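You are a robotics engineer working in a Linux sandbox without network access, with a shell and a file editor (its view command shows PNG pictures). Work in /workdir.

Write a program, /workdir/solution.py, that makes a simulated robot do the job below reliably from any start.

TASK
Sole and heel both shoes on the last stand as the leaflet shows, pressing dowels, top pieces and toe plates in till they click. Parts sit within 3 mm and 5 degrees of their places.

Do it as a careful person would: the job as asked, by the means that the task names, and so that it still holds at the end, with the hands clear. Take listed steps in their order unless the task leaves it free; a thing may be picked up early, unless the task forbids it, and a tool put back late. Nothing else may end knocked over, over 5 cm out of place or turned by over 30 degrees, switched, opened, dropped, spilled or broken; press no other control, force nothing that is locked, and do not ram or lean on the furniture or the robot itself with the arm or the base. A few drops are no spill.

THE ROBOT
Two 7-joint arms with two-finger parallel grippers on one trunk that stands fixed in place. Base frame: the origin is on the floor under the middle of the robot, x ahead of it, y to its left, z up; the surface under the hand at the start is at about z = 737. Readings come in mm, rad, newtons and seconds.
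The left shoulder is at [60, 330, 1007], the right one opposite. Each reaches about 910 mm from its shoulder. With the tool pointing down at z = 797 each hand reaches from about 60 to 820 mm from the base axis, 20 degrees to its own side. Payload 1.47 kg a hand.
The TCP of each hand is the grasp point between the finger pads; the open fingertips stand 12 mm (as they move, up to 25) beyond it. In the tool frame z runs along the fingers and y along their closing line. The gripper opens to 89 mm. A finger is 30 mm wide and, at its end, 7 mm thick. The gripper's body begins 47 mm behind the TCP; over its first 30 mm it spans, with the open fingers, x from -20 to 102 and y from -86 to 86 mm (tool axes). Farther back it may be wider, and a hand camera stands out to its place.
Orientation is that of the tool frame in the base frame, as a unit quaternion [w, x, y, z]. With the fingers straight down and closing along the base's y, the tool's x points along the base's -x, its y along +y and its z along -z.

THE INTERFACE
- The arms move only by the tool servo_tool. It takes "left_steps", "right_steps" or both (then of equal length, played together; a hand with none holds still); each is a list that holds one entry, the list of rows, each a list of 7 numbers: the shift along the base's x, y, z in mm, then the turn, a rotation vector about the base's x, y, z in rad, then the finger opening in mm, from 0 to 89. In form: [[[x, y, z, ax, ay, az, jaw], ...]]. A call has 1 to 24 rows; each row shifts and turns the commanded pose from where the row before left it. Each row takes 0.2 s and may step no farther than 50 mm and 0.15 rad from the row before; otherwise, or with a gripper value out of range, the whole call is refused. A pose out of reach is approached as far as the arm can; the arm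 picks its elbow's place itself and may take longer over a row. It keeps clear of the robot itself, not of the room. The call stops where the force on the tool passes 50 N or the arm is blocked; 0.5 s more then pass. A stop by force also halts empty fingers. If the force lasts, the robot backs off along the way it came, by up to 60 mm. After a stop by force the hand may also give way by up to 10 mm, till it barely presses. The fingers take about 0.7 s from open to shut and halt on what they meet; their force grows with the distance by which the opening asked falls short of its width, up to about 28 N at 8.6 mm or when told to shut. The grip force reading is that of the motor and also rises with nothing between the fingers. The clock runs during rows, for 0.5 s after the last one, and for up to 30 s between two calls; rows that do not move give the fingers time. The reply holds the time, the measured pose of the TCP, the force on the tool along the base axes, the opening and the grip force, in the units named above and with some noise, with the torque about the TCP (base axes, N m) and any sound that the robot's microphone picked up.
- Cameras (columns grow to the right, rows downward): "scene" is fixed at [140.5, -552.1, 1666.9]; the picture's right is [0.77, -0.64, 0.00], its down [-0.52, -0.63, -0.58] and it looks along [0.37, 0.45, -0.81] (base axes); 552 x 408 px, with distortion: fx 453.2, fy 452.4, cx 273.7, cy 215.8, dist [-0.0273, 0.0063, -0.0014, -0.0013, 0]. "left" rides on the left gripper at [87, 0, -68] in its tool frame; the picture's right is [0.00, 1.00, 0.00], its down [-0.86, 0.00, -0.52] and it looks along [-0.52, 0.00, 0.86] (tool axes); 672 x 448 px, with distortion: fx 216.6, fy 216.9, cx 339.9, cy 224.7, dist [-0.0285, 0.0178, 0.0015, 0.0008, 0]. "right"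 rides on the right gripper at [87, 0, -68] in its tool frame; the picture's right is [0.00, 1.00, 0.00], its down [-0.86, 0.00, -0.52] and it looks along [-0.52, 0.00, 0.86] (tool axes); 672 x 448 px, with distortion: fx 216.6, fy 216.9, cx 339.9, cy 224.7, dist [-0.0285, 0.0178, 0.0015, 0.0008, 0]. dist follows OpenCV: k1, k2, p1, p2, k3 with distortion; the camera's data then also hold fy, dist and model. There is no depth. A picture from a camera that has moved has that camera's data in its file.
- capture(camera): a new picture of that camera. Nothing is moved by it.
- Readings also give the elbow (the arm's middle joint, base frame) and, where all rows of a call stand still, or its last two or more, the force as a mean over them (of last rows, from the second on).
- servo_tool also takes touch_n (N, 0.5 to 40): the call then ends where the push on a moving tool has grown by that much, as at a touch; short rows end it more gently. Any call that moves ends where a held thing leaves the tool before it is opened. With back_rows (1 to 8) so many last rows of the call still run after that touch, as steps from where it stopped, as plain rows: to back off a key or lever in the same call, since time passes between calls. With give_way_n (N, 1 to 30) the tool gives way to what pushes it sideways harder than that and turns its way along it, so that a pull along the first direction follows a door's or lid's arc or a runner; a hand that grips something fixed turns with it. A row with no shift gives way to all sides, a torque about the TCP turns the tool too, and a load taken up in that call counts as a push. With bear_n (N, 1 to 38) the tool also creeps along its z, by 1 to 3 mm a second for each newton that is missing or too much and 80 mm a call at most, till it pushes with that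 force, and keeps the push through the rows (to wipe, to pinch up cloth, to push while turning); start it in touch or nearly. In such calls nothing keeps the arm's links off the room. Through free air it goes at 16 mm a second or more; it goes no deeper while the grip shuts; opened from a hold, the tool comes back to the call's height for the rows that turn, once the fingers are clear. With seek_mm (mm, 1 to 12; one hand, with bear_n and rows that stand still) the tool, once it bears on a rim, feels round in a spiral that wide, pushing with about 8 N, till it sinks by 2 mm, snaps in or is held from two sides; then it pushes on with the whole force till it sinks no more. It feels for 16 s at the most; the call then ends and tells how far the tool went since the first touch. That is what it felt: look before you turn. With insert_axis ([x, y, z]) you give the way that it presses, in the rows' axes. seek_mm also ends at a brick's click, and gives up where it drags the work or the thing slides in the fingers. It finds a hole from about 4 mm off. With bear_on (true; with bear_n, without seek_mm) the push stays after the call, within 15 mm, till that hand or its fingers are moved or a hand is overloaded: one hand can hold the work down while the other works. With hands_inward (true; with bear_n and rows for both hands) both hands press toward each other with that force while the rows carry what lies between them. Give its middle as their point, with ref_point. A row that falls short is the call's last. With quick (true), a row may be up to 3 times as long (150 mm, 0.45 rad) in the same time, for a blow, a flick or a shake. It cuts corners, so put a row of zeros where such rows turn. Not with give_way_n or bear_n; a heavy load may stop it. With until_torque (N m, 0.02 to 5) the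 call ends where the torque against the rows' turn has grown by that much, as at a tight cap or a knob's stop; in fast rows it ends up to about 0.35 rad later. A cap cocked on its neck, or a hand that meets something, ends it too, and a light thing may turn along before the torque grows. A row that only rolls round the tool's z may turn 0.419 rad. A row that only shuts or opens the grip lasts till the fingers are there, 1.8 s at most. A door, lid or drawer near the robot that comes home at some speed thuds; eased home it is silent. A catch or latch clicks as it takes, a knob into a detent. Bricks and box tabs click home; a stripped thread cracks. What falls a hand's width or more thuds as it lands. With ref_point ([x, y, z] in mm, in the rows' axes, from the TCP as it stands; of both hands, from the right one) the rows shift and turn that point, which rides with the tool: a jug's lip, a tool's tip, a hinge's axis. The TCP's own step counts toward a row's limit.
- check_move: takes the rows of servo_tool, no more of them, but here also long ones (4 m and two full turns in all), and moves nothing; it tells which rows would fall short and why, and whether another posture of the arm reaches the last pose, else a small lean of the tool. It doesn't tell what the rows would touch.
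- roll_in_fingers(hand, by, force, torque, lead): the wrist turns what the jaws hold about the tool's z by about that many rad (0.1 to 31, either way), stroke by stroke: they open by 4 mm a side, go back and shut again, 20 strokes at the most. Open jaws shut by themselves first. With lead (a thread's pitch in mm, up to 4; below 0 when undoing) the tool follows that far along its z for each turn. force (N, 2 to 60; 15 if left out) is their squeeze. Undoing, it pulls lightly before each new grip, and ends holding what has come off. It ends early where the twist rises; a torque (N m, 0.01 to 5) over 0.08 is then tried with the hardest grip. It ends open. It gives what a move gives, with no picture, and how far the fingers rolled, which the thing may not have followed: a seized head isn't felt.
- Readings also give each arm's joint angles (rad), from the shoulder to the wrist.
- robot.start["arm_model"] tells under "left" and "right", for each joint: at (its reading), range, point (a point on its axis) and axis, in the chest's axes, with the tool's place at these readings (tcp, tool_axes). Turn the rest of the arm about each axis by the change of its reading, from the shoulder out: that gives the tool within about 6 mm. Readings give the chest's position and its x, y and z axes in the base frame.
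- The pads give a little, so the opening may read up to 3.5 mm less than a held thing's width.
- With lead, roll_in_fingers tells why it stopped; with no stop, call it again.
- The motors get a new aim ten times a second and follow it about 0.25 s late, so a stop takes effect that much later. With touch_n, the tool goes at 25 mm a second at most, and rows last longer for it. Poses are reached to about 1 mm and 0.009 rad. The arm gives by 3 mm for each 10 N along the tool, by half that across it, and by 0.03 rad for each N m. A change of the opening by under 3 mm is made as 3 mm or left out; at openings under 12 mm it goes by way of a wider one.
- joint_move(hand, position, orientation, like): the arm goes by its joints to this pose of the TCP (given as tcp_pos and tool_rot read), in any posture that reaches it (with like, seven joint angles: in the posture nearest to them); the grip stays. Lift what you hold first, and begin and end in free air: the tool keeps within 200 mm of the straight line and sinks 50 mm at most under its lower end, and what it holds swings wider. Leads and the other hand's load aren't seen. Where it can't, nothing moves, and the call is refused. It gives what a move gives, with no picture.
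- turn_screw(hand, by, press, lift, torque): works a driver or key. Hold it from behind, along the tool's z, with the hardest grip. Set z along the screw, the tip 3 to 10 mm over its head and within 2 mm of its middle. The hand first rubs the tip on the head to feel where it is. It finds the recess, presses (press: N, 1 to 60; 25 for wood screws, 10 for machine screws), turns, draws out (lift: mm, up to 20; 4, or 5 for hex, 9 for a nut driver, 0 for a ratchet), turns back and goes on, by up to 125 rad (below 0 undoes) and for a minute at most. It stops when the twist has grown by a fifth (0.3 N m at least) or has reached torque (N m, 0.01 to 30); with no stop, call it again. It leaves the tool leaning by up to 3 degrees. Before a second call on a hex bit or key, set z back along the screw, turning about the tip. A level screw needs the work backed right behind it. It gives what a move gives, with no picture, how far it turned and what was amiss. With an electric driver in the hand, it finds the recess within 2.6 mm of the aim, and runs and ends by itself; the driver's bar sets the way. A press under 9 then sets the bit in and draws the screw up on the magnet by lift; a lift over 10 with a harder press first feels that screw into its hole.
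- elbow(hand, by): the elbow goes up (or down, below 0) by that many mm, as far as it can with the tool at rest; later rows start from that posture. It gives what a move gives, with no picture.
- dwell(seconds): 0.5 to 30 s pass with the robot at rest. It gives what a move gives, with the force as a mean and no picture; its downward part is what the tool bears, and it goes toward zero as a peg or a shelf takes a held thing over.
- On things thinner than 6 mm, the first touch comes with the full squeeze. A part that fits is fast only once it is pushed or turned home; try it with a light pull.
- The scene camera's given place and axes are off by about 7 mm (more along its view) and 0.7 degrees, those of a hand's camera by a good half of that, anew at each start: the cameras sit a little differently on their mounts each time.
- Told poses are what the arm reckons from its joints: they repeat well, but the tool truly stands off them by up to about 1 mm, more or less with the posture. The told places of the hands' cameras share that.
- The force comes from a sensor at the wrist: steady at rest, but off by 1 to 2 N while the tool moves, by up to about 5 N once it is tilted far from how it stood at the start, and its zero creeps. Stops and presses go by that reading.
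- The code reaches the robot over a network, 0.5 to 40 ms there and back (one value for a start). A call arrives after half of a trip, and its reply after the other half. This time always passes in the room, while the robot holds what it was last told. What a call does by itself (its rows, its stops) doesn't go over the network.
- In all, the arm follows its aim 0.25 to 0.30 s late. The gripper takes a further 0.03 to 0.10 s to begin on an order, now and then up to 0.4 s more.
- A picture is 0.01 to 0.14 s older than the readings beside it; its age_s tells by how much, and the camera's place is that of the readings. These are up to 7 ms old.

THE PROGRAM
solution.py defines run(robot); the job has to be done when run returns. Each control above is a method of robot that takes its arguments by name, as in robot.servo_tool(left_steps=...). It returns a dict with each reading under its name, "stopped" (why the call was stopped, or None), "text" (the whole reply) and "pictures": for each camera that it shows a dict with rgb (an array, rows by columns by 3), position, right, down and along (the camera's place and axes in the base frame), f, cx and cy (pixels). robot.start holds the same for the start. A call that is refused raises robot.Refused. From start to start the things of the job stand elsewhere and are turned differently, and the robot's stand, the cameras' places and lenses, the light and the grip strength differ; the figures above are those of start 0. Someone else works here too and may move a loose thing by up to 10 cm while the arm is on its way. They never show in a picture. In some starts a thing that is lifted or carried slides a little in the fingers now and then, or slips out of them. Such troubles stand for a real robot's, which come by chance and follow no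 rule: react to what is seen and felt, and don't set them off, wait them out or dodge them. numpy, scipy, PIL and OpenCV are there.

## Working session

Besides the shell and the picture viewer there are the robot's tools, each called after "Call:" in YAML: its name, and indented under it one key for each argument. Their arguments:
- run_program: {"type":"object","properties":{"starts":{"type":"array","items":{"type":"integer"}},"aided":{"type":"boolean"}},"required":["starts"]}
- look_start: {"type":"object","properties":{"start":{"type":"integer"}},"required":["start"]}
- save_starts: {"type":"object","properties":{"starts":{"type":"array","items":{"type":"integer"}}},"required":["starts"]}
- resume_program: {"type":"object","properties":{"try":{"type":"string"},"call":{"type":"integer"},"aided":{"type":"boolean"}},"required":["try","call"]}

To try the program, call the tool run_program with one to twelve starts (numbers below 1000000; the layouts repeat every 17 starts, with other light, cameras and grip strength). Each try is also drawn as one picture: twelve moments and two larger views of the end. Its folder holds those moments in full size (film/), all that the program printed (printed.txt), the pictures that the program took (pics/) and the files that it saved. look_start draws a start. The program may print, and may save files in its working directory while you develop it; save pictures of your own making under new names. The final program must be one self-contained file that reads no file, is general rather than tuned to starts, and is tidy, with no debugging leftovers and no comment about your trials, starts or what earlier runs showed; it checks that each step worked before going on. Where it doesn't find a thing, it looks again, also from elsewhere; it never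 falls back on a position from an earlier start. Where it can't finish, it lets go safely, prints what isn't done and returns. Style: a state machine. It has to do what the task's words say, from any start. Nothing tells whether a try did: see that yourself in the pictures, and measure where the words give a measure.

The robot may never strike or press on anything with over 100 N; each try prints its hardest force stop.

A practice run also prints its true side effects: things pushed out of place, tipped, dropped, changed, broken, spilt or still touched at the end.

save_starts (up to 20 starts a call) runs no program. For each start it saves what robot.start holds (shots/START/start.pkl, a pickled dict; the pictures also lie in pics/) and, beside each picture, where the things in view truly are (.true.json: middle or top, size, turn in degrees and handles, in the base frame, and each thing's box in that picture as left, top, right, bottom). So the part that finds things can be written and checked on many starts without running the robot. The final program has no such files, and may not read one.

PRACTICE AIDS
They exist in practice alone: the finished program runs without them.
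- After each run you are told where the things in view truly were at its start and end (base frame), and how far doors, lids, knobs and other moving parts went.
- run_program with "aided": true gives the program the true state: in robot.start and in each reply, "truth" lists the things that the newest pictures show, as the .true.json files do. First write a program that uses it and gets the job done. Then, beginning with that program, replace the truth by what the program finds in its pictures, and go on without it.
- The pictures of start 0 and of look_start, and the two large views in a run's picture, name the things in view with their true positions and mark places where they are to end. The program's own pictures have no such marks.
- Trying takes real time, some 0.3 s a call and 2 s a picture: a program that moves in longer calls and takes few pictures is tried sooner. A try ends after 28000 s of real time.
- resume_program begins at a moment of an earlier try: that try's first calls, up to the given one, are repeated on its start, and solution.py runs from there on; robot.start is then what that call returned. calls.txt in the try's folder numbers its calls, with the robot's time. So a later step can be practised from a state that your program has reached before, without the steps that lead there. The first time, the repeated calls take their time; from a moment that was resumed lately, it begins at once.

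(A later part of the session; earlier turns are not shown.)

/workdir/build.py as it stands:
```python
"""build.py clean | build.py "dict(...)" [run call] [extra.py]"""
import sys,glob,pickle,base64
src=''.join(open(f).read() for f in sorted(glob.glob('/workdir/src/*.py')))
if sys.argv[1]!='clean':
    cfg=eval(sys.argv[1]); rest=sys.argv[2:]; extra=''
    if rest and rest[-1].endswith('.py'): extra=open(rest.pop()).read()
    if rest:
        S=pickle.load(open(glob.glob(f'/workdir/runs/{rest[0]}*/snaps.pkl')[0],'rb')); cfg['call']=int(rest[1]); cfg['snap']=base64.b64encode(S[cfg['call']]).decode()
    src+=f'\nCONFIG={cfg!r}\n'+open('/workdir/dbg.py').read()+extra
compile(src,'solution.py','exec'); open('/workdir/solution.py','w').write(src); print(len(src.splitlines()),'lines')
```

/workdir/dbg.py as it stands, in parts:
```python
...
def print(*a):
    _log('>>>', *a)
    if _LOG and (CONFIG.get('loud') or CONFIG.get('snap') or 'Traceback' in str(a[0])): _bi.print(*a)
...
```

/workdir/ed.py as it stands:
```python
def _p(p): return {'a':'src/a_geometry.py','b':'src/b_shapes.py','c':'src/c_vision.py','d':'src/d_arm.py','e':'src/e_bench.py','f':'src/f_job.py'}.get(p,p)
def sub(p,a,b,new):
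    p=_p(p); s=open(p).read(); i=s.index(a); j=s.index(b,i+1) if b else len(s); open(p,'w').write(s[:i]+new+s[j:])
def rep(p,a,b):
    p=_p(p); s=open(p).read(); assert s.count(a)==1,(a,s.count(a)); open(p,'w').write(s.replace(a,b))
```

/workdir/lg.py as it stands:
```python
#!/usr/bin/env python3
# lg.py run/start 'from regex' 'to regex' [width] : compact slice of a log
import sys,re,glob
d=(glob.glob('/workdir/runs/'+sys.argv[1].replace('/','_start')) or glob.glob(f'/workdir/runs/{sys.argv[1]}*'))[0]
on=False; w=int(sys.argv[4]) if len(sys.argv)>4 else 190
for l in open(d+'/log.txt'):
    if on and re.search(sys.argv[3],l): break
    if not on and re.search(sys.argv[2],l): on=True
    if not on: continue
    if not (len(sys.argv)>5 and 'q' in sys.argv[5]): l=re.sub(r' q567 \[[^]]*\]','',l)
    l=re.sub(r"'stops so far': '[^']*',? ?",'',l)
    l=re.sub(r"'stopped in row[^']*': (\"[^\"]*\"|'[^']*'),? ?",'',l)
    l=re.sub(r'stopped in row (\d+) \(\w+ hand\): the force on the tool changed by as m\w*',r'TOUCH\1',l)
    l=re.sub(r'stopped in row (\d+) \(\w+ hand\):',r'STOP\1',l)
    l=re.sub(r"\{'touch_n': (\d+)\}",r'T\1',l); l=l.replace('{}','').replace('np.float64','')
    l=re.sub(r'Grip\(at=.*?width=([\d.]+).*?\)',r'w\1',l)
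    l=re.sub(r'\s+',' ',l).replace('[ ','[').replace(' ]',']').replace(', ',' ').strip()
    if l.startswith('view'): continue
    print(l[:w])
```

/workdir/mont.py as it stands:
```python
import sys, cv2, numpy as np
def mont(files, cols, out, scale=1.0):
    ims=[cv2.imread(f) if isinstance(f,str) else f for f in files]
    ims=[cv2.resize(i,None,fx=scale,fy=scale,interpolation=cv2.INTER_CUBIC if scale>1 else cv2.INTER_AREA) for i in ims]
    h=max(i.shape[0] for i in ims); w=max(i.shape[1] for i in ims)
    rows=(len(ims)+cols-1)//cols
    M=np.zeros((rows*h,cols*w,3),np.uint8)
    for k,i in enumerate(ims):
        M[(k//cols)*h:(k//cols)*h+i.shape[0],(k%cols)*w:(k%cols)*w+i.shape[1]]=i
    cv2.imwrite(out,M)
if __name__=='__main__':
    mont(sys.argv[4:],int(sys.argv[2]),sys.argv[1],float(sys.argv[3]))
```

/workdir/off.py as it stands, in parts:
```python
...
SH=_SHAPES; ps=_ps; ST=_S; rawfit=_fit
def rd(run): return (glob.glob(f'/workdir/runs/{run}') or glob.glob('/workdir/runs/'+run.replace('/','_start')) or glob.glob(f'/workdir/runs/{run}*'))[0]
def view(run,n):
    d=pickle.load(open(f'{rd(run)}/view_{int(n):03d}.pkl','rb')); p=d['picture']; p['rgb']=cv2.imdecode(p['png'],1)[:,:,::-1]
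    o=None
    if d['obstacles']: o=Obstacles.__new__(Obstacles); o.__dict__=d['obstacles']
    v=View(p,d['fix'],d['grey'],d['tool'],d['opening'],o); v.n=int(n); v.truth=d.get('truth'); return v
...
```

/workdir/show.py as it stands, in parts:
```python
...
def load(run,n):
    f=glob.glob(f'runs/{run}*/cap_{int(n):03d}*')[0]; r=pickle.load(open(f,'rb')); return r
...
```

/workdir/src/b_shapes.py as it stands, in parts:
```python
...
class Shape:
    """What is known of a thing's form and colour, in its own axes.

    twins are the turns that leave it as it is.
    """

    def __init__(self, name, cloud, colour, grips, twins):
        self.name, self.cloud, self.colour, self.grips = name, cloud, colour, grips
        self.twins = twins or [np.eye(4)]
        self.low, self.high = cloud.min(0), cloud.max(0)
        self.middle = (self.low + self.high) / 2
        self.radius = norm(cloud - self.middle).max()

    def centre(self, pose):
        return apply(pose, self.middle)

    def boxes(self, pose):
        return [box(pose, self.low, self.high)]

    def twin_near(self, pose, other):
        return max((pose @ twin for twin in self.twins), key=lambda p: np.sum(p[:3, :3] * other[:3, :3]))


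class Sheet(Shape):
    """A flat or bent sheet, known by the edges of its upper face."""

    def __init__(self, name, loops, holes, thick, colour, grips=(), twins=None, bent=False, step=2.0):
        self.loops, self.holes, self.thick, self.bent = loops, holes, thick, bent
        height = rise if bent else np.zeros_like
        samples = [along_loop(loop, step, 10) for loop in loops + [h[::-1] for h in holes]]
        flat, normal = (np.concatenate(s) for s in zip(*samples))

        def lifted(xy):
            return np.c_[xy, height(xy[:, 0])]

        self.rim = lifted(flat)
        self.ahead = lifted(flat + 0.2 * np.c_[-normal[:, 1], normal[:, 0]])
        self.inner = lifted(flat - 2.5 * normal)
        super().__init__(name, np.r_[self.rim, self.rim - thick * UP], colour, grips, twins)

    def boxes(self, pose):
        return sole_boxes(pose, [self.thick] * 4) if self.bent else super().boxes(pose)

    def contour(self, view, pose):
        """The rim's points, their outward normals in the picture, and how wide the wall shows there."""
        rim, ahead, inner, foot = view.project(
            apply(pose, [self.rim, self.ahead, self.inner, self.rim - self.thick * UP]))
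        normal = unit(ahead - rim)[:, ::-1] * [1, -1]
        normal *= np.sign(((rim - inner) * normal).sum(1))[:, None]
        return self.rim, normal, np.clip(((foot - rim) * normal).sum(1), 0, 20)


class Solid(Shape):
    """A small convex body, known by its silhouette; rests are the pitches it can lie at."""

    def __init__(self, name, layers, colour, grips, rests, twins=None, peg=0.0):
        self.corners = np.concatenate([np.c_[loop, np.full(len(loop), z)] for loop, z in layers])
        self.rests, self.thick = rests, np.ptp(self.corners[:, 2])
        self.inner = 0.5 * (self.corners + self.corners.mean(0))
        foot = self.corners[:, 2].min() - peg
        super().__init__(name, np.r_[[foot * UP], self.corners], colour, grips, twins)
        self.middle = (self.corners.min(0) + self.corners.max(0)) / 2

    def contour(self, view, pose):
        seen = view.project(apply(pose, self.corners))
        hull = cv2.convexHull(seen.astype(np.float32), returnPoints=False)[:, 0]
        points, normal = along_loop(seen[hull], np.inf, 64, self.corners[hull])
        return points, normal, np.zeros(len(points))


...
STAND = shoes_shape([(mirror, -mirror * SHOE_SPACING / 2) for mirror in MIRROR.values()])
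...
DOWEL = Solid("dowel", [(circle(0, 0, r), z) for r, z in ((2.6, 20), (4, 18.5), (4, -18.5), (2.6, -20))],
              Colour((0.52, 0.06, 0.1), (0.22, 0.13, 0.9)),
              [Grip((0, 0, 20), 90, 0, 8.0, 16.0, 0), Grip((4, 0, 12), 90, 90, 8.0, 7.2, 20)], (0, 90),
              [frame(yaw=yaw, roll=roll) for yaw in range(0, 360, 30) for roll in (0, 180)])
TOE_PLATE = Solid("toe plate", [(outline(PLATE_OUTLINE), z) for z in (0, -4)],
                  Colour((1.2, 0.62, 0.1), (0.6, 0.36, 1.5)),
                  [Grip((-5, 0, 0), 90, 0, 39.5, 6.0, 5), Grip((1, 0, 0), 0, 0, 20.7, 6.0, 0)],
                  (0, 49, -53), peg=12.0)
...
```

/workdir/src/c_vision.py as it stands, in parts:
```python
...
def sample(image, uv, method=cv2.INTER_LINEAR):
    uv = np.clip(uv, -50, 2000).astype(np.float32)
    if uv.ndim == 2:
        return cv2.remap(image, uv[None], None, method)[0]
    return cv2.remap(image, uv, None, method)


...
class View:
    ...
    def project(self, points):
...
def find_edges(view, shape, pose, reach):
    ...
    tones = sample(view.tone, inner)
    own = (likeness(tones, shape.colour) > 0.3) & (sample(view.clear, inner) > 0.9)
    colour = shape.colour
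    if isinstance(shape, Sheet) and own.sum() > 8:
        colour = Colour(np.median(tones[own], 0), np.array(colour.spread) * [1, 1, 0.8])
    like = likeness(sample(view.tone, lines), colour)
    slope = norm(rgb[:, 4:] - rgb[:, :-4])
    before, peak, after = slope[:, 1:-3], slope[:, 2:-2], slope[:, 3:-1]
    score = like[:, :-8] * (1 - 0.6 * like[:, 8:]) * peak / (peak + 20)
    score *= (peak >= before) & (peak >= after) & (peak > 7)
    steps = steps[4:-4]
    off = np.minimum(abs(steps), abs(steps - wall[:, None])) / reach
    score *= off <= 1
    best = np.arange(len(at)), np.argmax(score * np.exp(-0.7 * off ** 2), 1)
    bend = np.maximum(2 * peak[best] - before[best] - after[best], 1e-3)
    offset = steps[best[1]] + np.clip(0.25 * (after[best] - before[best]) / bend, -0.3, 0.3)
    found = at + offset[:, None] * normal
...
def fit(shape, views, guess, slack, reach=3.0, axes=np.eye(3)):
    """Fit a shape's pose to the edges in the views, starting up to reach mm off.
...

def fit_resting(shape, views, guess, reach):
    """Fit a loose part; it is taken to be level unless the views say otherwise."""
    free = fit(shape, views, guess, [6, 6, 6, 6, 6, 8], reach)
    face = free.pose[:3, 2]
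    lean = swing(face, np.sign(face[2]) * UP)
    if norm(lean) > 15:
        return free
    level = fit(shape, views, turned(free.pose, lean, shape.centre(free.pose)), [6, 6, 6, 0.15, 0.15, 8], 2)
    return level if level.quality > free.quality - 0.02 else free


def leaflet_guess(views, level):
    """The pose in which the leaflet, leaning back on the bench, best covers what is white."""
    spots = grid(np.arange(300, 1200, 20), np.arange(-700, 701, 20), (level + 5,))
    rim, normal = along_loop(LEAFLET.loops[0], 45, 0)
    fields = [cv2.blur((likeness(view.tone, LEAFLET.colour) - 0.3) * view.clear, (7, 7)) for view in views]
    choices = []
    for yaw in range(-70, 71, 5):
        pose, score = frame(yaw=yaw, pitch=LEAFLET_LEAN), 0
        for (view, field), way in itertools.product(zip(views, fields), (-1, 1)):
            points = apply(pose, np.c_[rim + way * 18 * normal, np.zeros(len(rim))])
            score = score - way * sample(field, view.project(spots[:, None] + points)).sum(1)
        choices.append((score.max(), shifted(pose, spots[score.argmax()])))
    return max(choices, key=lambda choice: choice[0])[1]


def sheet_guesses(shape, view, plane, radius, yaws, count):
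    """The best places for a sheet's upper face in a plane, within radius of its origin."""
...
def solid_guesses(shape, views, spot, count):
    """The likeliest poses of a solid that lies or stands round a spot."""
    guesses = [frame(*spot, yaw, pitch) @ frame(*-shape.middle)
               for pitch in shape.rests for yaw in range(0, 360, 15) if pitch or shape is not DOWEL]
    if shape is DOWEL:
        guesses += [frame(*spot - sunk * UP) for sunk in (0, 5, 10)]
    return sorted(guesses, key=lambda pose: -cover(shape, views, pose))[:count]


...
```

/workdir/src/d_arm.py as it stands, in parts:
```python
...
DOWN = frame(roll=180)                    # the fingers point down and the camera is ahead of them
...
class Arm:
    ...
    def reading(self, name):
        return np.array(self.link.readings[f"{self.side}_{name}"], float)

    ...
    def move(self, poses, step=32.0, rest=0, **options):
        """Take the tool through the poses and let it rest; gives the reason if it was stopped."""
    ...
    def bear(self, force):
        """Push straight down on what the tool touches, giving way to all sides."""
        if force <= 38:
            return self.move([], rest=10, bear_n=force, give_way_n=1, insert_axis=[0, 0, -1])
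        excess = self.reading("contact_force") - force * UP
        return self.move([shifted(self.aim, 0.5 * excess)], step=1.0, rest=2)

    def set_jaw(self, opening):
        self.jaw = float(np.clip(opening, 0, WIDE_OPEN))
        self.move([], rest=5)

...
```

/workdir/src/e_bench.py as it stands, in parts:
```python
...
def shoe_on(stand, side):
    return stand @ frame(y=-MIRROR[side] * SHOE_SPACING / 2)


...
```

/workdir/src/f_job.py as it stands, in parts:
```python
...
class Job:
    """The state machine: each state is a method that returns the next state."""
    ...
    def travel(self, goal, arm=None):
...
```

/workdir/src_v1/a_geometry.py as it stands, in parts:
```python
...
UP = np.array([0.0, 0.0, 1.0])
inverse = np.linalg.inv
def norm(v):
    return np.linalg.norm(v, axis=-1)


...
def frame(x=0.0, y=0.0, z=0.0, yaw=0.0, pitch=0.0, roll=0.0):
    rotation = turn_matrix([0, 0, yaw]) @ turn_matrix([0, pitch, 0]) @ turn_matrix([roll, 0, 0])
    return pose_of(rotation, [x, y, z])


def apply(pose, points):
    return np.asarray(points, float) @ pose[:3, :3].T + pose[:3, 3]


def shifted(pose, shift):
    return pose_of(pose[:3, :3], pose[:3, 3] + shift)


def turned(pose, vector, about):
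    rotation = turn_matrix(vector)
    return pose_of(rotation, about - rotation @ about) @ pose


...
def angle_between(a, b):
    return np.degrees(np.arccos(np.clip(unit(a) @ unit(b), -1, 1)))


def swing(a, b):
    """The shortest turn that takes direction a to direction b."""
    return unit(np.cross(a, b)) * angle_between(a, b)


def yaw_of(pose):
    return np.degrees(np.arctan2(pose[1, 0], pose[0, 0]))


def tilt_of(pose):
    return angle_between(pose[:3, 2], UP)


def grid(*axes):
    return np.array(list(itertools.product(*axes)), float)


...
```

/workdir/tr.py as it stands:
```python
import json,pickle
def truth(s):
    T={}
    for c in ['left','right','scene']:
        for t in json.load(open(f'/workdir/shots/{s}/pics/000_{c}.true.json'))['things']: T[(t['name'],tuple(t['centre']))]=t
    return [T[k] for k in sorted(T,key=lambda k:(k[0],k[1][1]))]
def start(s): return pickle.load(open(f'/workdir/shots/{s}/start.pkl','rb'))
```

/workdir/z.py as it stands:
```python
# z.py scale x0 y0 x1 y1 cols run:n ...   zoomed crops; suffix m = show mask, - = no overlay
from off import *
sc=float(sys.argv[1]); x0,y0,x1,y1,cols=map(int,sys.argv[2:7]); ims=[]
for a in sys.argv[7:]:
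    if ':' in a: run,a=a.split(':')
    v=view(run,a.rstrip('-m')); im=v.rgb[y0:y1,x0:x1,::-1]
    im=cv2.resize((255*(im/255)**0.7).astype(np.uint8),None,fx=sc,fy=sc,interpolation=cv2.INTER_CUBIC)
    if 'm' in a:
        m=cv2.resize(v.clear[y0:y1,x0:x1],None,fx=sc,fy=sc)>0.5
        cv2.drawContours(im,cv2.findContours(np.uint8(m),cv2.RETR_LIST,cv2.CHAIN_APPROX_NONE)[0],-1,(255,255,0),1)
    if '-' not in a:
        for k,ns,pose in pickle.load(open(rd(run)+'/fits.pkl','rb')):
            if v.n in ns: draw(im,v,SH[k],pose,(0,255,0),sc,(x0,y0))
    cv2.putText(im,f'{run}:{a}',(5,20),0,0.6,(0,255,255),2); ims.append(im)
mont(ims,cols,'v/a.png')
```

View /workdir/v/a.png

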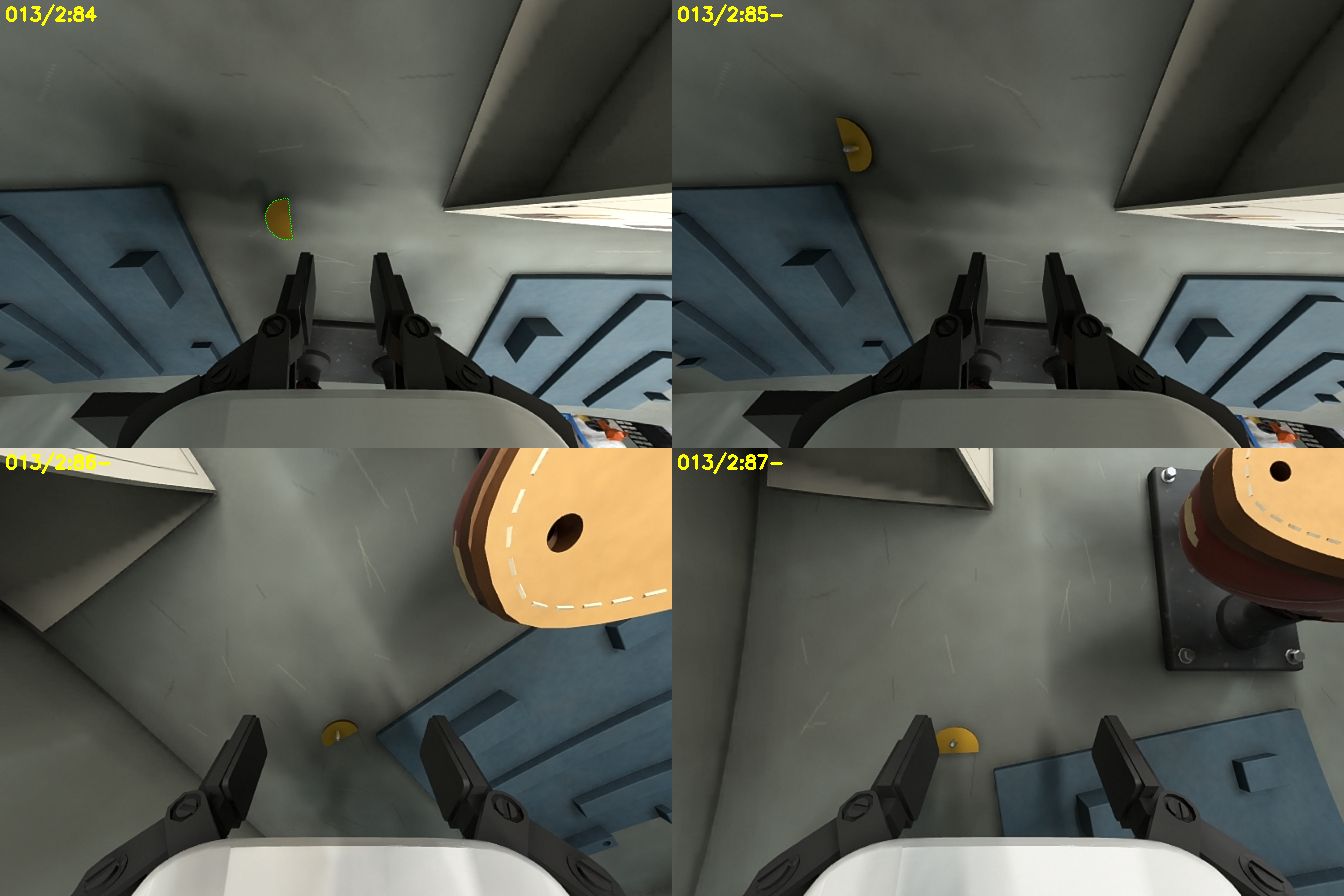

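```bash
cd /workdir && cat > x5.py <<'E'
def probe(self, f):
    arm=self.arm
    f(self); arm.bear(26); arm.set_jaw(77); arm.move([shifted(arm.tool,40*UP)]); self.held=None
    toe=shoe_on(arm.stand,'left')@frame(224.4,5.7,20)
    arm.jaw=34
    for yaw,side,ds in ((0,0,(30,40,46,52,58)),(0,35,(30,40,46,52)),(0,-35,(40,46,52)),(90,0,(50,58,66,74))):
        for d in ds:
            top=toe@frame(d,side,-25,yaw)@DOWN
            self.travel(top)
            st=arm.move([shifted(top,-80*UP)],step=4,touch_n=3)
            print(yaw,side,d,bool(st),apply(inverse(arm.tool),toe[:3,3]),arm.reading('contact_force'),arm.reading('ft_torque'))
            arm.move([top])
            if not st: break
E
python3 build.py "dict(hook=dict(insert='probe'))" 013_start0 435 x5.py
```

```text
1598 lines
```

Call:
resume_program:
  try: "013_start0"
  call: 435

```text
start 0: the program ran to its end; ended at 1011 s after 87 calls; force stops 0; side effects: none; picture: runs/016_start0/film.png
truly, at the start (base frame, mm): steel shank middle [380.0, -387.0, 757.0], turned -3.0 degrees; cork filler middle [451.0, -328.0, 757.0], turned -3.0 degrees; leather sole middle [459.0, -141.0, 765.0], turned -3.0 degrees; dark heel lift middle [352.0, -235.0, 758.0], turned -3.0 degrees; pale heel lift middle [552.0, -246.0, 758.0], turned -3.0 degrees; dark heel lift middle [452.0, -241.0, 758.0], turned -3.0 degrees; steel shank middle [492.0, 453.0, 757.0], turned -5.0 degrees; cork filler middle [554.0, 384.0, 757.0], turned -5.0 degrees; leather sole middle [708.0, 156.0, 757.0], turned 176.0 degrees; dark heel lift middle [442.0, 307.0, 758.0], turned -5.0 degrees; pale heel lift middle [641.0, 288.0, 758.0], turned -5.0 degrees; dark heel lift middle [542.0, 298.0, 758.0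], turned -5.0 degrees; heel dowel middle [472.0, -390.0, 766.0], turned -3.0 degrees; heel dowel middle [517.0, -393.0, 766.0], turned -3.0 degrees; rubber top piece middle [347.0, -323.0, 760.0], turned -3.0 degrees; toe plate middle [605.0, -420.0, 742.0], turned -34.0 degrees
truly, at the end (base frame, mm): leather sole middle [495.0, -26.0, 871.0], turned -4.0 degrees; dark heel lift middle [408.0, -20.0, 881.0], turned -4.0 degrees; pale heel lift middle [408.0, -20.0, 875.0], turned -4.0 degrees; dark heel lift middle [408.0, -20.0, 869.0], turned -4.0 degrees; leather sole middle [503.0, 93.0, 871.0], turned -4.0 degrees; dark heel lift middle [415.0, 99.0, 869.0], turned -4.0 degrees; pale heel lift middle [415.0, 100.0, 875.0], turned -4.0 degrees; dark heel lift middle [415.0, 100.0, 881.0], turned -4.0 degrees; rubber top piece middle [407.0, -20.0, 889.0], turned -4.0 degrees; toe plate middle [605.0, -420.0, 742.0], turned -34.0 degrees; rubber top piece middle [415.0, 100.0, 889.0], turned -4.0 degrees; toe plate middle [600.0, 499.0, 745.0], turned 32.0 degrees; parts board middle [453.0, -249.0, 754.0], turned -93.0 degrees; leaflet middle [755.0, -291.0, 870.0], turned -93.0 degrees; parts board middle [544.0, 306.0, 754.0], turned -95.0 degrees; wax tin middle [322.0, -570.0, 751.0], turned -94.0 degrees
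short top piece 2.0
Setback: the arm does not get there
Setback: the top piece is not where it was
Not done: top piece (right shoe)
calls 522 pics 27 real 134
```

```bash
cd /workdir && ./lg.py 016/0 'short top' 'recover' 230 q
```

```text
>>> short top piece 2.0
#440 t816 r 10 [0. 0. 0.] j52 {'bear_n': 26 'give_way_n': 1} -> [406.6 -19.9 906.9] F [0.7 -1.4 24.0] o 64.0 g 28.1 q567 [-0. 53. -44.] {'heard': 'snap' }
#441 t818 r 5 [0. 0. 0.] j77 -> [406.6 -19.9 906.9] F [-0.1 -0.8 0.0] o 76.8 g 0.1 q567 [-0. 53. -44.]
#442 t819 r 2 [0. 0. 40.] j77 -> [402.0 -24.4 929.6] F [0.1 -0.8 0.1] o 76.8 g 0.0 q567 [-0. 58. -44.]
#443 t826 r 24 [245.01 106.69 -49.71] j34 -> [644.9 81.3 879.3] F [0.2 -0.4 -0.1] o 34.5 g 0.0 q567 [1. 89. 39.]
#444 t826 r 3 [8.57 6.02 -24.94] j34 -> [645.0 81.4 879.8] F [0.2 -0.6 0.2] o 34.5 g 0.2 q567 [1. 89. 39.] {'right hand out of reach approached as far as the arm can': 'row 1 (row 1: the arm is stretched; short by 28.0 mm and 0.0 
#445 t827 r 2 [10.57 6.91 -24.85] j34 -> [645.4 81.9 875.8] F [0.2 -0.5 0.1] o 34.5 g 0.0 q567 [1. 88. 39.] {'right hand out of reach approached as far as the arm can': 'row 1 (row 1: the arm is stretched; short by 24.0 mm and 0.0
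#446 t828 r 2 [10.17 6.41 -20.85] j34 -> [645.8 81.9 872.4] F [0.0 -0.8 0.1] o 34.5 g 0.0 q567 [1. 87. 39.] {'right hand out of reach approached as far as the arm can': 'row 1 (row 1: the arm is stretched; short by 21.0 mm and 0.0
>>> Setback: the arm does not get there
```

```bash
cd /workdir && sed -i 's/    toe=shoe_on(arm.stand/    arm=self.arms["left"]; self.use(arm)\n    toe=shoe_on(arm.stand/' x5.py && python3 build.py "dict(hook=dict(insert='probe'))" 013_start0 435 x5.py
```

```text
1599 lines
```

Call:
resume_program:
  try: "013_start0"
  call: 435

```text
start 0: the program ran to its end; ended at 910 s after 48 calls; force stops 0; side effects: none; picture: runs/017_start0/film.png
truly, at the start (base frame, mm): steel shank middle [380.0, -387.0, 757.0], turned -3.0 degrees; cork filler middle [451.0, -328.0, 757.0], turned -3.0 degrees; leather sole middle [459.0, -141.0, 765.0], turned -3.0 degrees; dark heel lift middle [352.0, -235.0, 758.0], turned -3.0 degrees; pale heel lift middle [552.0, -246.0, 758.0], turned -3.0 degrees; dark heel lift middle [452.0, -241.0, 758.0], turned -3.0 degrees; steel shank middle [492.0, 453.0, 757.0], turned -5.0 degrees; cork filler middle [554.0, 384.0, 757.0], turned -5.0 degrees; leather sole middle [708.0, 156.0, 757.0], turned 176.0 degrees; dark heel lift middle [442.0, 307.0, 758.0], turned -5.0 degrees; pale heel lift middle [641.0, 288.0, 758.0], turned -5.0 degrees; dark heel lift middle [542.0, 298.0, 758.0], turned -5.0 degrees; heel dowel middle [472.0, -390.0, 766.0], turned -3.0 degrees; heel dowel middle [517.0, -393.0, 766.0], turned -3.0 degrees; rubber top piece middle [347.0, -323.0, 760.0], turned -3.0 degrees; toe plate middle [605.0, -420.0, 742.0], turned -34.0 degrees
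truly, at the end (base frame, mm): leather sole middle [495.0, -26.0, 871.0], turned -4.0 degrees; dark heel lift middle [408.0, -20.0, 881.0], turned -4.0 degrees; pale heel lift middle [408.0, -20.0, 875.0], turned -4.0 degrees; dark heel lift middle [408.0, -20.0, 869.0], turned -4.0 degrees; leather sole middle [503.0, 93.0, 871.0], turned -4.0 degrees; dark heel lift middle [415.0, 99.0, 869.0], turned -4.0 degrees; pale heel lift middle [415.0, 100.0, 875.0], turned -4.0 degrees; dark heel lift middle [415.0, 100.0, 881.0], turned -4.0 degrees; rubber top piece middle [407.0, -20.0, 889.0], turned -4.0 degrees; toe plate middle [605.0, -420.0, 742.0], turned -34.0 degrees; rubber top piece middle [415.0, 100.0, 889.0], turned -4.0 degrees; toe plate middle [600.0, 499.0, 745.0], turned 32.0 degrees; parts board middle [544.0, 306.0, 754.0], turned -95.0 degrees; parts board middle [453.0, -249.0, 754.0], turned -93.0 degrees; wax tin middle [322.0, -570.0, 751.0], turned -94.0 degrees; leaflet middle [755.0, -291.0, 870.0], turned -93.0 degrees
short top piece 2.0
0 0 30 True [-30.47   0.46 -81.28] [-0.3  0.5  0. ] [-0.09 -0.04  0.  ]
0 0 40 True [-40.23   0.06 -81.34] [-0.5  0.9  0.5] [-0.15 -0.06  0.01]
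0 0 46 True [-45.86   0.9  -81.33] [0.  0.3 0.8] [-0.04  0.04  0.  ]
0 0 52 True [-52.7   -0.58 -81.23] [-0.5  0.9  1. ] [-0.14 -0.02 -0.01]
0 0 58 False [ -58.07    0.4  -105.87] [-0.1  0.6  0.1] [-0.11  0.01  0.01]
0 35 30 True [-29.61  34.63 -81.24] [0.  0.9 0.3] [-0.15  0.01  0.01]
0 35 40 True [-39.79  34.65 -81.34] [-0.5  0.5  1.1] [-0.08 -0.03  0.  ]
0 35 46 False [ -46.87   35.41 -105.51] [0.2 0.4 0.3] [-0.07  0.04  0.01]
0 -35 40 True [-39.94 -34.47 -81.46] [-0.1  0.5  0.7] [-0.09  0.01  0.  ]
0 -35 46 False [ -46.6   -34.   -105.57] [0.3 0.4 0.6] [-0.08  0.06  0.01]
90 0 50 True [  0.31 -49.88 -33.43] [-0.2  0.3  0.5] [-0.06 -0.03  0.  ]
90 0 58 True [  0.57 -58.53 -38.93] [0.  0.5 0.5] [-0.07  0.01 -0.01]
90 0 66 False [  -0.78  -67.51 -103.57] [-0.6  0.6  0.5] [-0.09 -0.08  0.  ]
calls 483 pics 0 real 96
```

```bash
cd /workdir && sed -i 's/for yaw,side,ds in .*/for yaw,side,ds in ((90,-90,(20,35,45,55,65,75)),(180,0,(70,90,100,110,120,130)),(-90,90,(20,35,45,55,65,75))):/; s/-80\*UP/-115*UP/' x5.py && python3 build.py "dict(hook=dict(insert='probe'))" 013_start0 435 x5.py
```

```text
1599 lines
```

Call:
resume_program:
  try: "013_start0"
  call: 435

```text
start 0: the program ran to its end; ended at 1093 s after 121 calls; force stops 0; side effects: none; picture: runs/018_start0/film.png
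truly, at the start (base frame, mm): steel shank middle [380.0, -387.0, 757.0], turned -3.0 degrees; cork filler middle [451.0, -328.0, 757.0], turned -3.0 degrees; leather sole middle [459.0, -141.0, 765.0], turned -3.0 degrees; dark heel lift middle [352.0, -235.0, 758.0], turned -3.0 degrees; pale heel lift middle [552.0, -246.0, 758.0], turned -3.0 degrees; dark heel lift middle [452.0, -241.0, 758.0], turned -3.0 degrees; steel shank middle [492.0, 453.0, 757.0], turned -5.0 degrees; cork filler middle [554.0, 384.0, 757.0], turned -5.0 degrees; leather sole middle [708.0, 156.0, 757.0], turned 176.0 degrees; dark heel lift middle [442.0, 307.0, 758.0], turned -5.0 degrees; pale heel lift middle [641.0, 288.0, 758.0], turned -5.0 degrees; dark heel lift middle [542.0, 298.0, 758.0], turned -5.0 degrees; heel dowel middle [472.0, -390.0, 766.0], turned -3.0 degrees; heel dowel middle [517.0, -393.0, 766.0], turned -3.0 degrees; rubber top piece middle [347.0, -323.0, 760.0], turned -3.0 degrees; toe plate middle [605.0, -420.0, 742.0], turned -34.0 degrees
truly, at the end (base frame, mm): leather sole middle [494.0, -27.0, 871.0], turned -5.0 degrees; dark heel lift middle [407.0, -20.0, 881.0], turned -5.0 degrees; pale heel lift middle [407.0, -20.0, 875.0], turned -4.0 degrees; dark heel lift middle [407.0, -20.0, 869.0], turned -4.0 degrees; leather sole middle [502.0, 94.0, 871.0], turned -4.0 degrees; dark heel lift middle [415.0, 99.0, 869.0], turned -4.0 degrees; pale heel lift middle [415.0, 100.0, 875.0], turned -4.0 degrees; dark heel lift middle [415.0, 100.0, 881.0], turned -4.0 degrees; rubber top piece middle [407.0, -20.0, 889.0], turned -4.0 degrees; toe plate middle [605.0, -420.0, 742.0], turned -34.0 degrees; rubber top piece middle [415.0, 100.0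, 889.0], turned -4.0 degrees; toe plate middle [600.0, 499.0, 745.0], turned 32.0 degrees; parts board middle [453.0, -249.0, 754.0], turned -93.0 degrees; leaflet middle [755.0, -291.0, 870.0], turned -93.0 degrees; parts board middle [544.0, 306.0, 754.0], turned -95.0 degrees; wax tin middle [322.0, -570.0, 751.0], turned -94.0 degrees
short top piece 2.0
90 -90 20 True [ 89.21 -21.52 -51.89] [0.7 1.2 0.2] [-0.07  0.02 -0.08]
90 -90 35 True [  90.23  -34.89 -118.94] [-0.3  0.7  0.7] [-0.1  -0.01  0.01]
90 -90 45 True [  89.64  -44.87 -119.04] [0.  0.2 0.6] [-0.09 -0.01  0.  ]
90 -90 55 True [  89.82  -55.21 -118.94] [-0.2  0.9  0.9] [-0.15 -0.02  0.01]
90 -90 65 True [  89.94  -65.14 -119.14] [-0.2  0.8  1.2] [-0.14 -0.01  0.  ]
90 -90 75 True [  90.44  -74.96 -119.44] [-0.3  0.7  0.8] [-0.09  0.02  0.  ]
180 0 70 True [ 72.5   -1.92 -65.08] [-0.4  0.9  0.5] [-0.14  0.01  0.01]
180 0 90 True [ 90.08   0.66 -65.08] [0.1 0.6 0.7] [-0.13  0.06  0.02]
180 0 100 True [100.8   -0.95 -75.23] [2.7 0.7 0.8] [-0.11  0.25 -0.02]
180 0 110 True [ 109.84    0.7  -118.73] [0.1 0.7 0.5] [-0.07  0.    0.01]
Setback: the arm does not get there
Setback: the top piece is not where it was
Not done: top piece (right shoe)
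calls 556 pics 27 real 195
```

```bash
cd /workdir && python3 - <<'E'
from tr import *
import collections
D=collections.defaultdict(list)
for s in range(34):
    for t in truth(s): D[t['name']].append((s%17,t['centre'],t['size'],t['tilt'],t['yaw']))
for k,v in D.items():
    print(k,len(v),v[0][2])
for k in D:
    if any(w in k for w in('tin','jar','cloth','toe','stand','brush','box','hammer')):
        seen={}
        for l,c,s,t,y in D[k]: seen.setdefault((l,round(c[0]/60),round(c[1]/60)),(l,[int(x) for x in c],t,int(y)))
        print(k,' '.join(f'L{a}:{b[0]},{b[1]},{b[2]}'+(f't{c}' if c else '') for a,b,c,y in sorted(seen.values())))
E
cat t12.py
```

```text
cork filler 68 [62.0, 52.0, 4.0]
dark heel lift 136 [64.0, 54.0, 6.0]
heel dowel 68 [8.0, 8.0, 40.0]
leather sole 68 [245.0, 78.0, 20.0]
pale heel lift 68 [64.0, 54.0, 6.0]
rubber top piece 34 [64.0, 54.0, 9.0]
steel shank 68 [67.0, 15.0, 4.0]
toe plate 34 [21.0, 40.0, 16.0]
toe plate L0:605,-420,742t49 L1:361,-417,751 L2:633,-524,748t49 L3:444,-495,756 L4:423,-528,738 L5:543,-504,739 L6:818,100,746 L7:608,-221,745 L8:769,-348,756 L9:546,-466,750 L10:633,-398,756 L11:580,-249,744 L12:474,-635,747 L13:567,-466,756 L14:557,-454,739 L15:286,-101,754 L16:329,-582,749
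from off import *
# why is there no hold?
def why(r,c):
    job=snap(r,c); st=job.step
    entry=job.seat(job.arms[st.side])@frame(z=min(st.entry,7)-1)
    for part in job.loose(st.shape):
        ob=job.bench.obstacles(part); print(r,part.shape.name,ps(part.pose))
        for arm,grip,flip,lean in itertools.product([job.arms[st.side]],st.shape.grips[:1],(0,180),(0,16,-16,32,-32)):
            t=tool_on(grip,st.shape.thick,flip,lean); o=[]
            for p in (part.pose,entry):
                T=p@t; P=arm.posture(T); o.append(f'stretch {P.stretch:.0f} bend {P.bend:.0f} twist {arm.twist(T):.0f} gap {min(clearance(arm,T,w,ob) for w in (grip.width,grip.width+13)):.1f}')
            print(flip,lean,*o)
if __name__=='__main__':
    for a in sys.argv[1:]: why(a.split(':')[0],int(a.split(':')[1]))
```

```bash
cd /workdir && cp -r src src_v2 && cat > t13.py <<'E'
from off import *
ST['quiet']=1
out=[]
for s in range(0,34):
    class R: start=start(s)
    job=Job(R); S=[]
    for side,arm in job.arms.items():
        v=arm.view(R.start['pictures'][side]); plane=frame(550,0,arm.shoulder[2]-140)
        S+=[fit(STAND,[v],g,[20,20,15,.7,.7,8],14) for g in sheet_guesses(STAND,v,plane,330,np.arange(0,360,6),2)]
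    b=max(S,key=lambda s:s.quality); bad=[x.quality for x in S if norm(x.pose[:3,3]-b.pose[:3,3])>40]
    out.append(f'{s}:{b.quality:.2f}/{b.seen:.2f}/{max(bad+[0]):.2f}'+(f'@{b.pose[0,3]:.0f},{b.pose[1,3]:.0f},{yaw_of(b.pose):.0f}' if s<17 else ''))
print(' '.join(out))
import os
for run in ('013/0','013/2','013/1','013/3','013/6'):
    for k,ns,pose in pickle.load(open(rd(run)+'/fits.pkl','rb')):
        if k=='TOE_PLATE' and len(ns)>1:
            o=[]
            for n in ns:
                v=view(run,n); eye=apply(inverse(pose),v.pose[:3,3])
                w=sample(v.tone,v.project(apply(pose,grid((-1.5,0,1.5),(-1.5,0,1.5),(2,)))))[:,0].min()
                m=np.median(sample(v.tone,v.project(apply(pose,grid((-4,0,4),(-10,10),(0,)))))[:,0])
                o.append(f'd{norm(eye):.0f} a{angle_between(eye,UP):.0f} {w:.2f}/{m:.2f}')
            print(run,ns,*o)
E
python3 t13.py
```

```text
>>> 0:0.92/0.97/0.00@397,36,-4 1:0.94/1.00/0.00@316,84,3 2:0.91/0.90/0.00@401,-50,1 3:0.91/0.91/0.00@397,14,7 4:0.95/1.00/0.32@404,-29,2 5:0.89/0.76/0.34@454,-17,0 6:0.92/0.86/0.00@547,108,5 7:0.94/0.93/0.00@347,6,3 8:0.90/0.59/0.00@510,72,5 9:0.90/0.84/0.00@473,50,-4 10:0.92/0.73/0.00@522,82,5 11:0.95/1.00/0.34@335,-25,-3 12:0.94/0.95/0.32@373,-115,-4 13:0.89/0.80/0.00@426,20,0 14:0.90/0.75/0.36@481,53,-6 15:0.93/1.00/0.35@378,94,-0 16:0.92/1.00/0.00@345,-76,-1 17:0.92/0.89/0.00 18:0.94/0.93/0.00 19:0.93/1.00/0.39 20:0.89/0.93/0.00 21:0.95/0.96/0.00 22:0.92/0.77/0.40 23:0.88/0.55/0.38 24:0.92/0.93/0.00 25:0.90/0.81/0.00 26:0.90/0.75/0.32 27:0.92/1.00/0.40 28:0.92/1.00/0.32 29:0.94/0.93/0.00 30:0.92/0.80/0.00 31:0.89/0.92/0.33 32:0.91/0.90/0.33 33:0.91/1.00/0.28
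>>> 013/0 [5, 6] d394 a42 1.35/1.36 d318 a22 1.35/1.35
>>> 013/0 [11, 12] d403 a84 0.15/0.48 d331 a73 0.49/0.71
>>> 013/0 [79, 80] d149 a28 1.33/1.38 d129 a42 1.33/1.34
>>> 013/0 [79, 80] d149 a28 1.33/1.37 d129 a42 1.32/1.35
>>> 013/0 [82, 83] d181 a80 0.61/0.71 d129 a90 0.19/0.75
>>> 013/2 [5, 6] d374 a34 0.00/0.65 d434 a45 1.20/1.26
>>> 013/2 [11, 12] d422 a91 0.14/0.48 d347 a77 0.27/0.56
>>> 013/2 [81, 82] d161 a27 1.32/1.33 d143 a6 1.34/1.35
>>> 013/2 [86, 87] d236 a35 0.41/1.38 d197 a13 0.07/1.34
>>> 013/2 [88, 89] d151 a34 0.09/1.35 d138 a56 0.29/1.35
>>> 013/2 [88, 89] d149 a24 0.15/1.35 d136 a46 0.21/1.35
>>> 013/1 [5, 6] d299 a11 1.09/1.16 d344 a32 1.17/1.13
>>> 013/1 [11, 12] d416 a44 0.87/0.91 d348 a31 1.20/1.22
>>> 013/3 [5, 6] d345 a29 1.33/1.34 d410 a42 1.30/1.28
>>> 013/3 [23, 24] d221 a28 1.55/1.57 d243 a34 1.42/1.42
>>> 013/3 [25, 26] d262 a59 1.18/1.21 d215 a49 1.24/1.26
>>> 013/3 [31, 32] d220 a17 1.10/1.11 d257 a35 0.87/0.88
```

```bash
cd /workdir && python3 z.py 4 220 170 400 290 2 013/2:88 89 013/0:82 83
```

```text
(no output)
```

View /workdir/v/a.png

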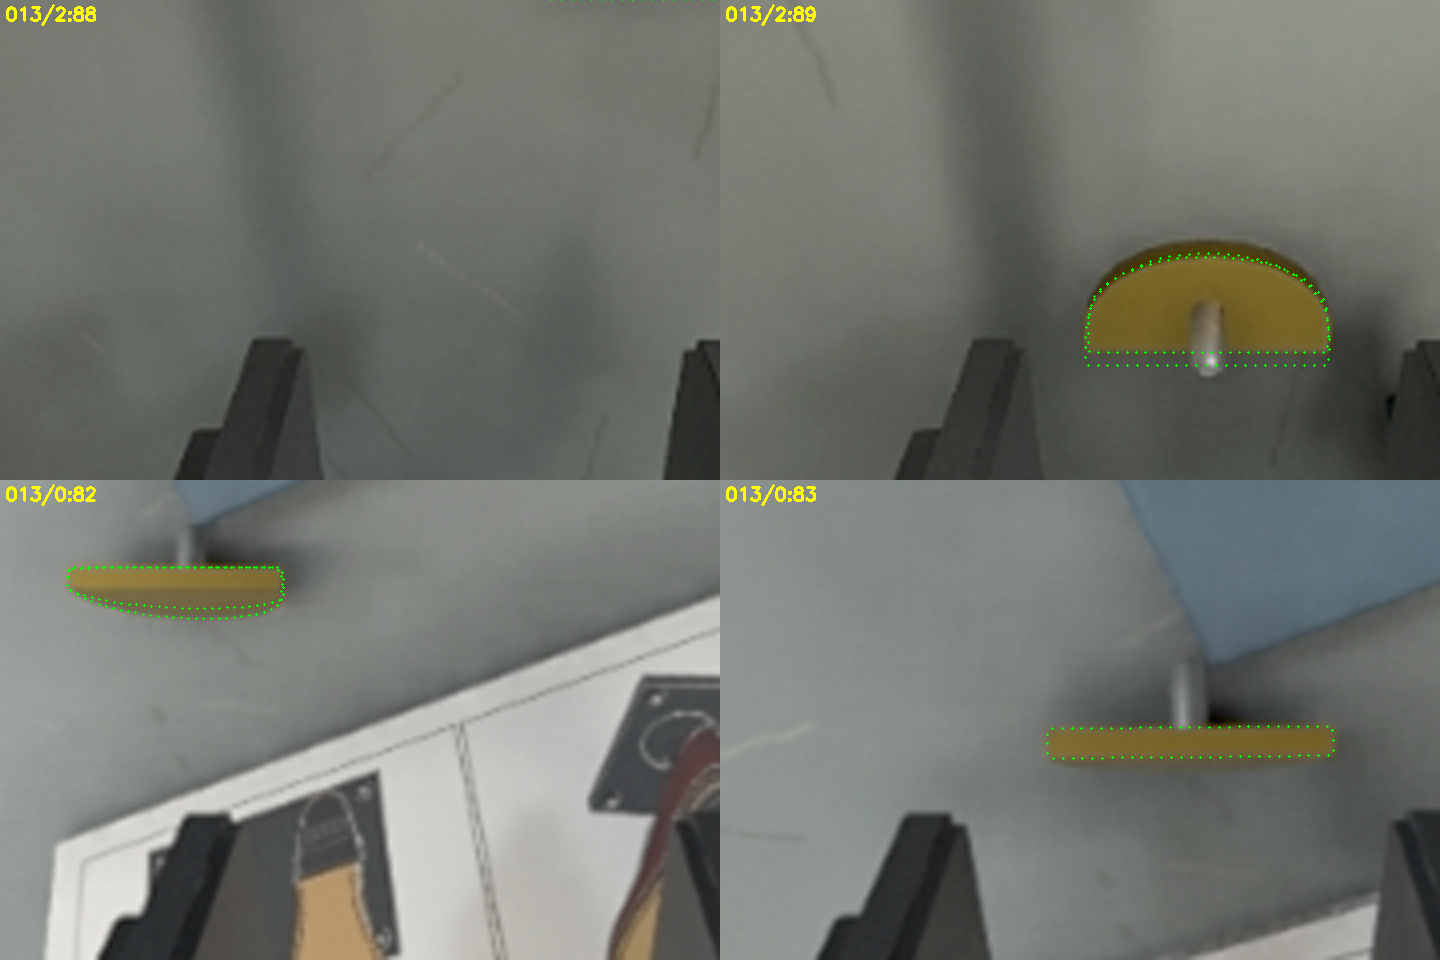

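```bash
cd /workdir && python3 - <<'E'
from ed import *
rep('c','''    score = like[:, :-8] * (1 - 0.6 * like[:, 8:]) * peak / (peak + 20)''',
'''    score = like[:, :-8] * (1 - shape.contrast * like[:, 8:]) * peak / (peak + 20)''')
sub('c','def fit_resting','def leaflet_guess','''def way_up(views, pose):
    """A toe plate's pose, turned over if its grey pin is seen on the other face."""

    def warmth(view, points):
        return sample(view.tone, view.project(apply(upright, points)))[:, 0]

    upright = pose if tilt_of(pose) < 90 else pose @ TOE_PLATE.overturn
    pin, face = grid((-1.5, 0, 1.5), (-1.5, 0, 1.5), (2,)), grid((-4, 0, 4), (-10, 10), (0,))
    pin_shows = [warmth(view, pin).min() < 0.65 * np.median(warmth(view, face)) for view in views
                 if angle_between(apply(inverse(upright), view.pose[:3, 3]), UP) < 60]
    if not pin_shows:
        return pose
    return upright @ TOE_PLATE.overturn if all(pin_shows) else upright


def fit_resting(shape, views, guess, reach):
    """Fit a loose part; it is taken to rest on something level unless the views say otherwise."""
    seen = fit(shape, views, guess, [6, 6, 6, 6, 6, 8], reach)
    lean = min((swing((seen.pose @ frame(pitch=-pitch))[:3, 2], UP) for pitch in shape.rests), key=norm)
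    if norm(lean) < 15:
        level = fit(shape, views, turned(seen.pose, lean, shape.centre(seen.pose)), [6, 6, 6, 0.15, 0.15, 8], 2)
        if level.quality > seen.quality - 0.02:
            seen = level
    return seen._replace(pose=way_up(views, seen.pose)) if shape is TOE_PLATE else seen


''')
rep('c','''for pitch in shape.rests for yaw in range(0, 360, 15) if pitch or shape is not DOWEL]''',
'''for pitch in shape.rests for yaw in range(0, 360, 15)
               if pitch < 180 and (pitch or shape is not DOWEL)]''')
rep('b','''    """A flat or bent sheet, known by the edges of its upper face."""
''','''    """A flat or bent sheet, known by the edges of its upper face."""

    contrast = 0.6
    rests = (0, 180)
''')
rep('b','''    """A small convex body, known by its silhouette; rests are the pitches it can lie at."""
''','''    """A small convex body, known by its silhouette."""

    contrast = 1.0
''')
rep('b','''    twins are the turns that leave it as it is.
''','''    twins are the turns that leave it as it is, rests the pitches at which it can lie, and contrast
    tells how sure it is that what lies round it has another colour.
''')
rep('b','''        self.radius = norm(cloud - self.middle).max()
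''','''        self.radius = norm(cloud - self.middle).max()
        self.overturn = frame(z=-thick, roll=180)
''')
rep('b','''    def __init__(self, name, cloud, colour, grips, twins):
        self.name, self.cloud, self.colour, self.grips = name, cloud, colour, grips''','''    def __init__(self, name, cloud, thick, colour, grips, twins):
        self.name, self.cloud, self.thick, self.colour, self.grips = name, cloud, thick, colour, grips''')
rep('b','self.loops, self.holes, self.thick, self.bent = loops, holes, thick, bent','self.loops, self.holes, self.bent = loops, holes, bent')
rep('b','self.rim - thick * UP], colour, grips, twins)','self.rim - thick * UP], thick, colour, grips, twins)')
rep('b','''        self.rests, self.thick = rests, np.ptp(self.corners[:, 2])
''','''        self.rests = rests
''')
rep('b','np.r_[[foot * UP], self.corners], colour, grips, twins)','np.r_[[foot * UP], self.corners], np.ptp(self.corners[:, 2]), colour, grips, twins)')
rep('b','7.2, 20)], (0, 90),\n','7.2, 20)],\n              (0, 90, 180, 270),\n')
E
cat > t14.py <<'E'
from off import *
ST['quiet']=1
for run in ('013/0','013/2','013/1','013/3','013/6'):
    done=set()
    for k,ns,pose in pickle.load(open(rd(run)+'/fits.pkl','rb')):
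        if k in('TOE_PLATE',):
            if len(ns)==1: prev=pose; continue
            if tuple(ns) in done and ns[0]>40: continue
            done.add(tuple(ns)); V=[view(run,n) for n in ns]; g=prev if ns[0] in(79,82,88,81) else pose
            s=fit_resting(SH[k],V,g,3); print(run,k,ns,f'{s.quality:.2f}',SH[k].centre(s.pose),f'{yaw_of(s.pose):.1f} {tilt_of(s.pose):.1f}',SH[k].centre(s.pose)-SH[k].centre(g))
    q=[]
    for k,ns,pose in pickle.load(open(rd(run)+'/fits.pkl','rb')):
        if k=='DOWEL' and len(ns)>1:
            s=fit_resting(SH[k],[view(run,n) for n in ns],pose,3); q.append(f'{s.quality:.2f}/{norm(s.pose[:3,3]-pose[:3,3]):.1f}')
    print(*q)
E
python3 t14.py
```

```text
>>> 013/0 TOE_PLATE [5, 6] 0.94 [599.85 499.99 750.28] 34.5 0.0 [-0.  0. -0.]
>>> 013/0 TOE_PLATE [11, 12] 0.90 [ 607.7  -421.59  745.61] -25.6 49.0 [-0.19  0.65  1.  ]
>>> 013/0 TOE_PLATE [79, 80] 0.92 [599.62 498.55 751.46] 31.9 0.0 [-0.17 -1.16  1.24]
>>> 013/0 TOE_PLATE [82, 83] 0.79 [ 607.01 -420.27  747.04] -25.9 49.0 [-0.32  1.64  2.32]
>>> 0.79/1.2 0.83/1.1 0.76/2.3 0.76/0.6 0.74/1.0 0.93/0.1 0.95/0.0 0.96/0.1 0.96/0.1 0.95/0.1 0.95/0.0 0.91/0.1 0.91/0.0
>>> 013/2 TOE_PLATE [5, 6] 0.96 [669.88  55.82 757.52] 96.8 6.1 [-0.02  0.13  0.32]
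>>> 013/2 TOE_PLATE [11, 12] 0.95 [ 636.5  -527.6   752.47] -56.3 49.0 [0.39 0.31 0.03]
>>> 013/2 TOE_PLATE [81, 82] 0.94 [ 636.54 -528.82  753.76] -66.0 53.3 [ 0.67 -0.45  1.5 ]
>>> 013/2 TOE_PLATE [86, 87] 0.91 [717.38 131.74 743.97] -88.3 180.0 [ 0.01  0.02 -0.09]
>>> 013/2 TOE_PLATE [88, 89] 0.91 [717.05 130.97 745.45] -88.5 180.0 [ 0.89 -1.28  1.54]
>>> 0.87/2.0 0.82/1.3 0.79/1.8 0.92/0.0 0.89/0.0 0.93/0.1 0.94/0.0 0.95/0.1 0.95/0.0 0.92/0.3 0.92/0.0 0.89/0.3 0.90/0.1
>>> 013/1 TOE_PLATE [5, 6] 0.97 [489.73 287.34 764.92] 7.2 0.0 [-0.    0.    0.01]
>>> 013/1 TOE_PLATE [11, 12] 0.96 [ 361.65 -416.16  758.86] -151.8 0.0 [0.07 0.09 0.19]
>>> 0.82/1.9 0.81/1.7 0.79/0.4 0.72/1.6
>>> 013/3 TOE_PLATE [5, 6] 0.97 [621.99 142.17 761.17] 6.4 0.0 [-0.    0.01  0.01]
>>> 013/3 TOE_PLATE [23, 24] 0.95 [620.51 142.69 762.67] 8.0 10.2 [0.28 0.48 1.76]
>>> 013/3 TOE_PLATE [25, 26] 0.90 [621.59 141.79 760.11] 6.2 0.0 [-0.12  0.09  0.15]
>>> 013/3 TOE_PLATE [31, 32] 0.96 [ 443.44 -495.2   763.23] 110.8 0.0 [0. 0. 0.]
>>> 0.88/1.5 0.86/2.2 0.79/1.2 0.79/1.4
>>> 0.85/1.4 0.85/1.1 0.79/1.0 0.73/1.1 0.92/0.1 0.93/0.1 0.96/0.1 0.96/0.0 0.86/0.1 0.84/0.0 0.93/0.1 0.93/0.0
```

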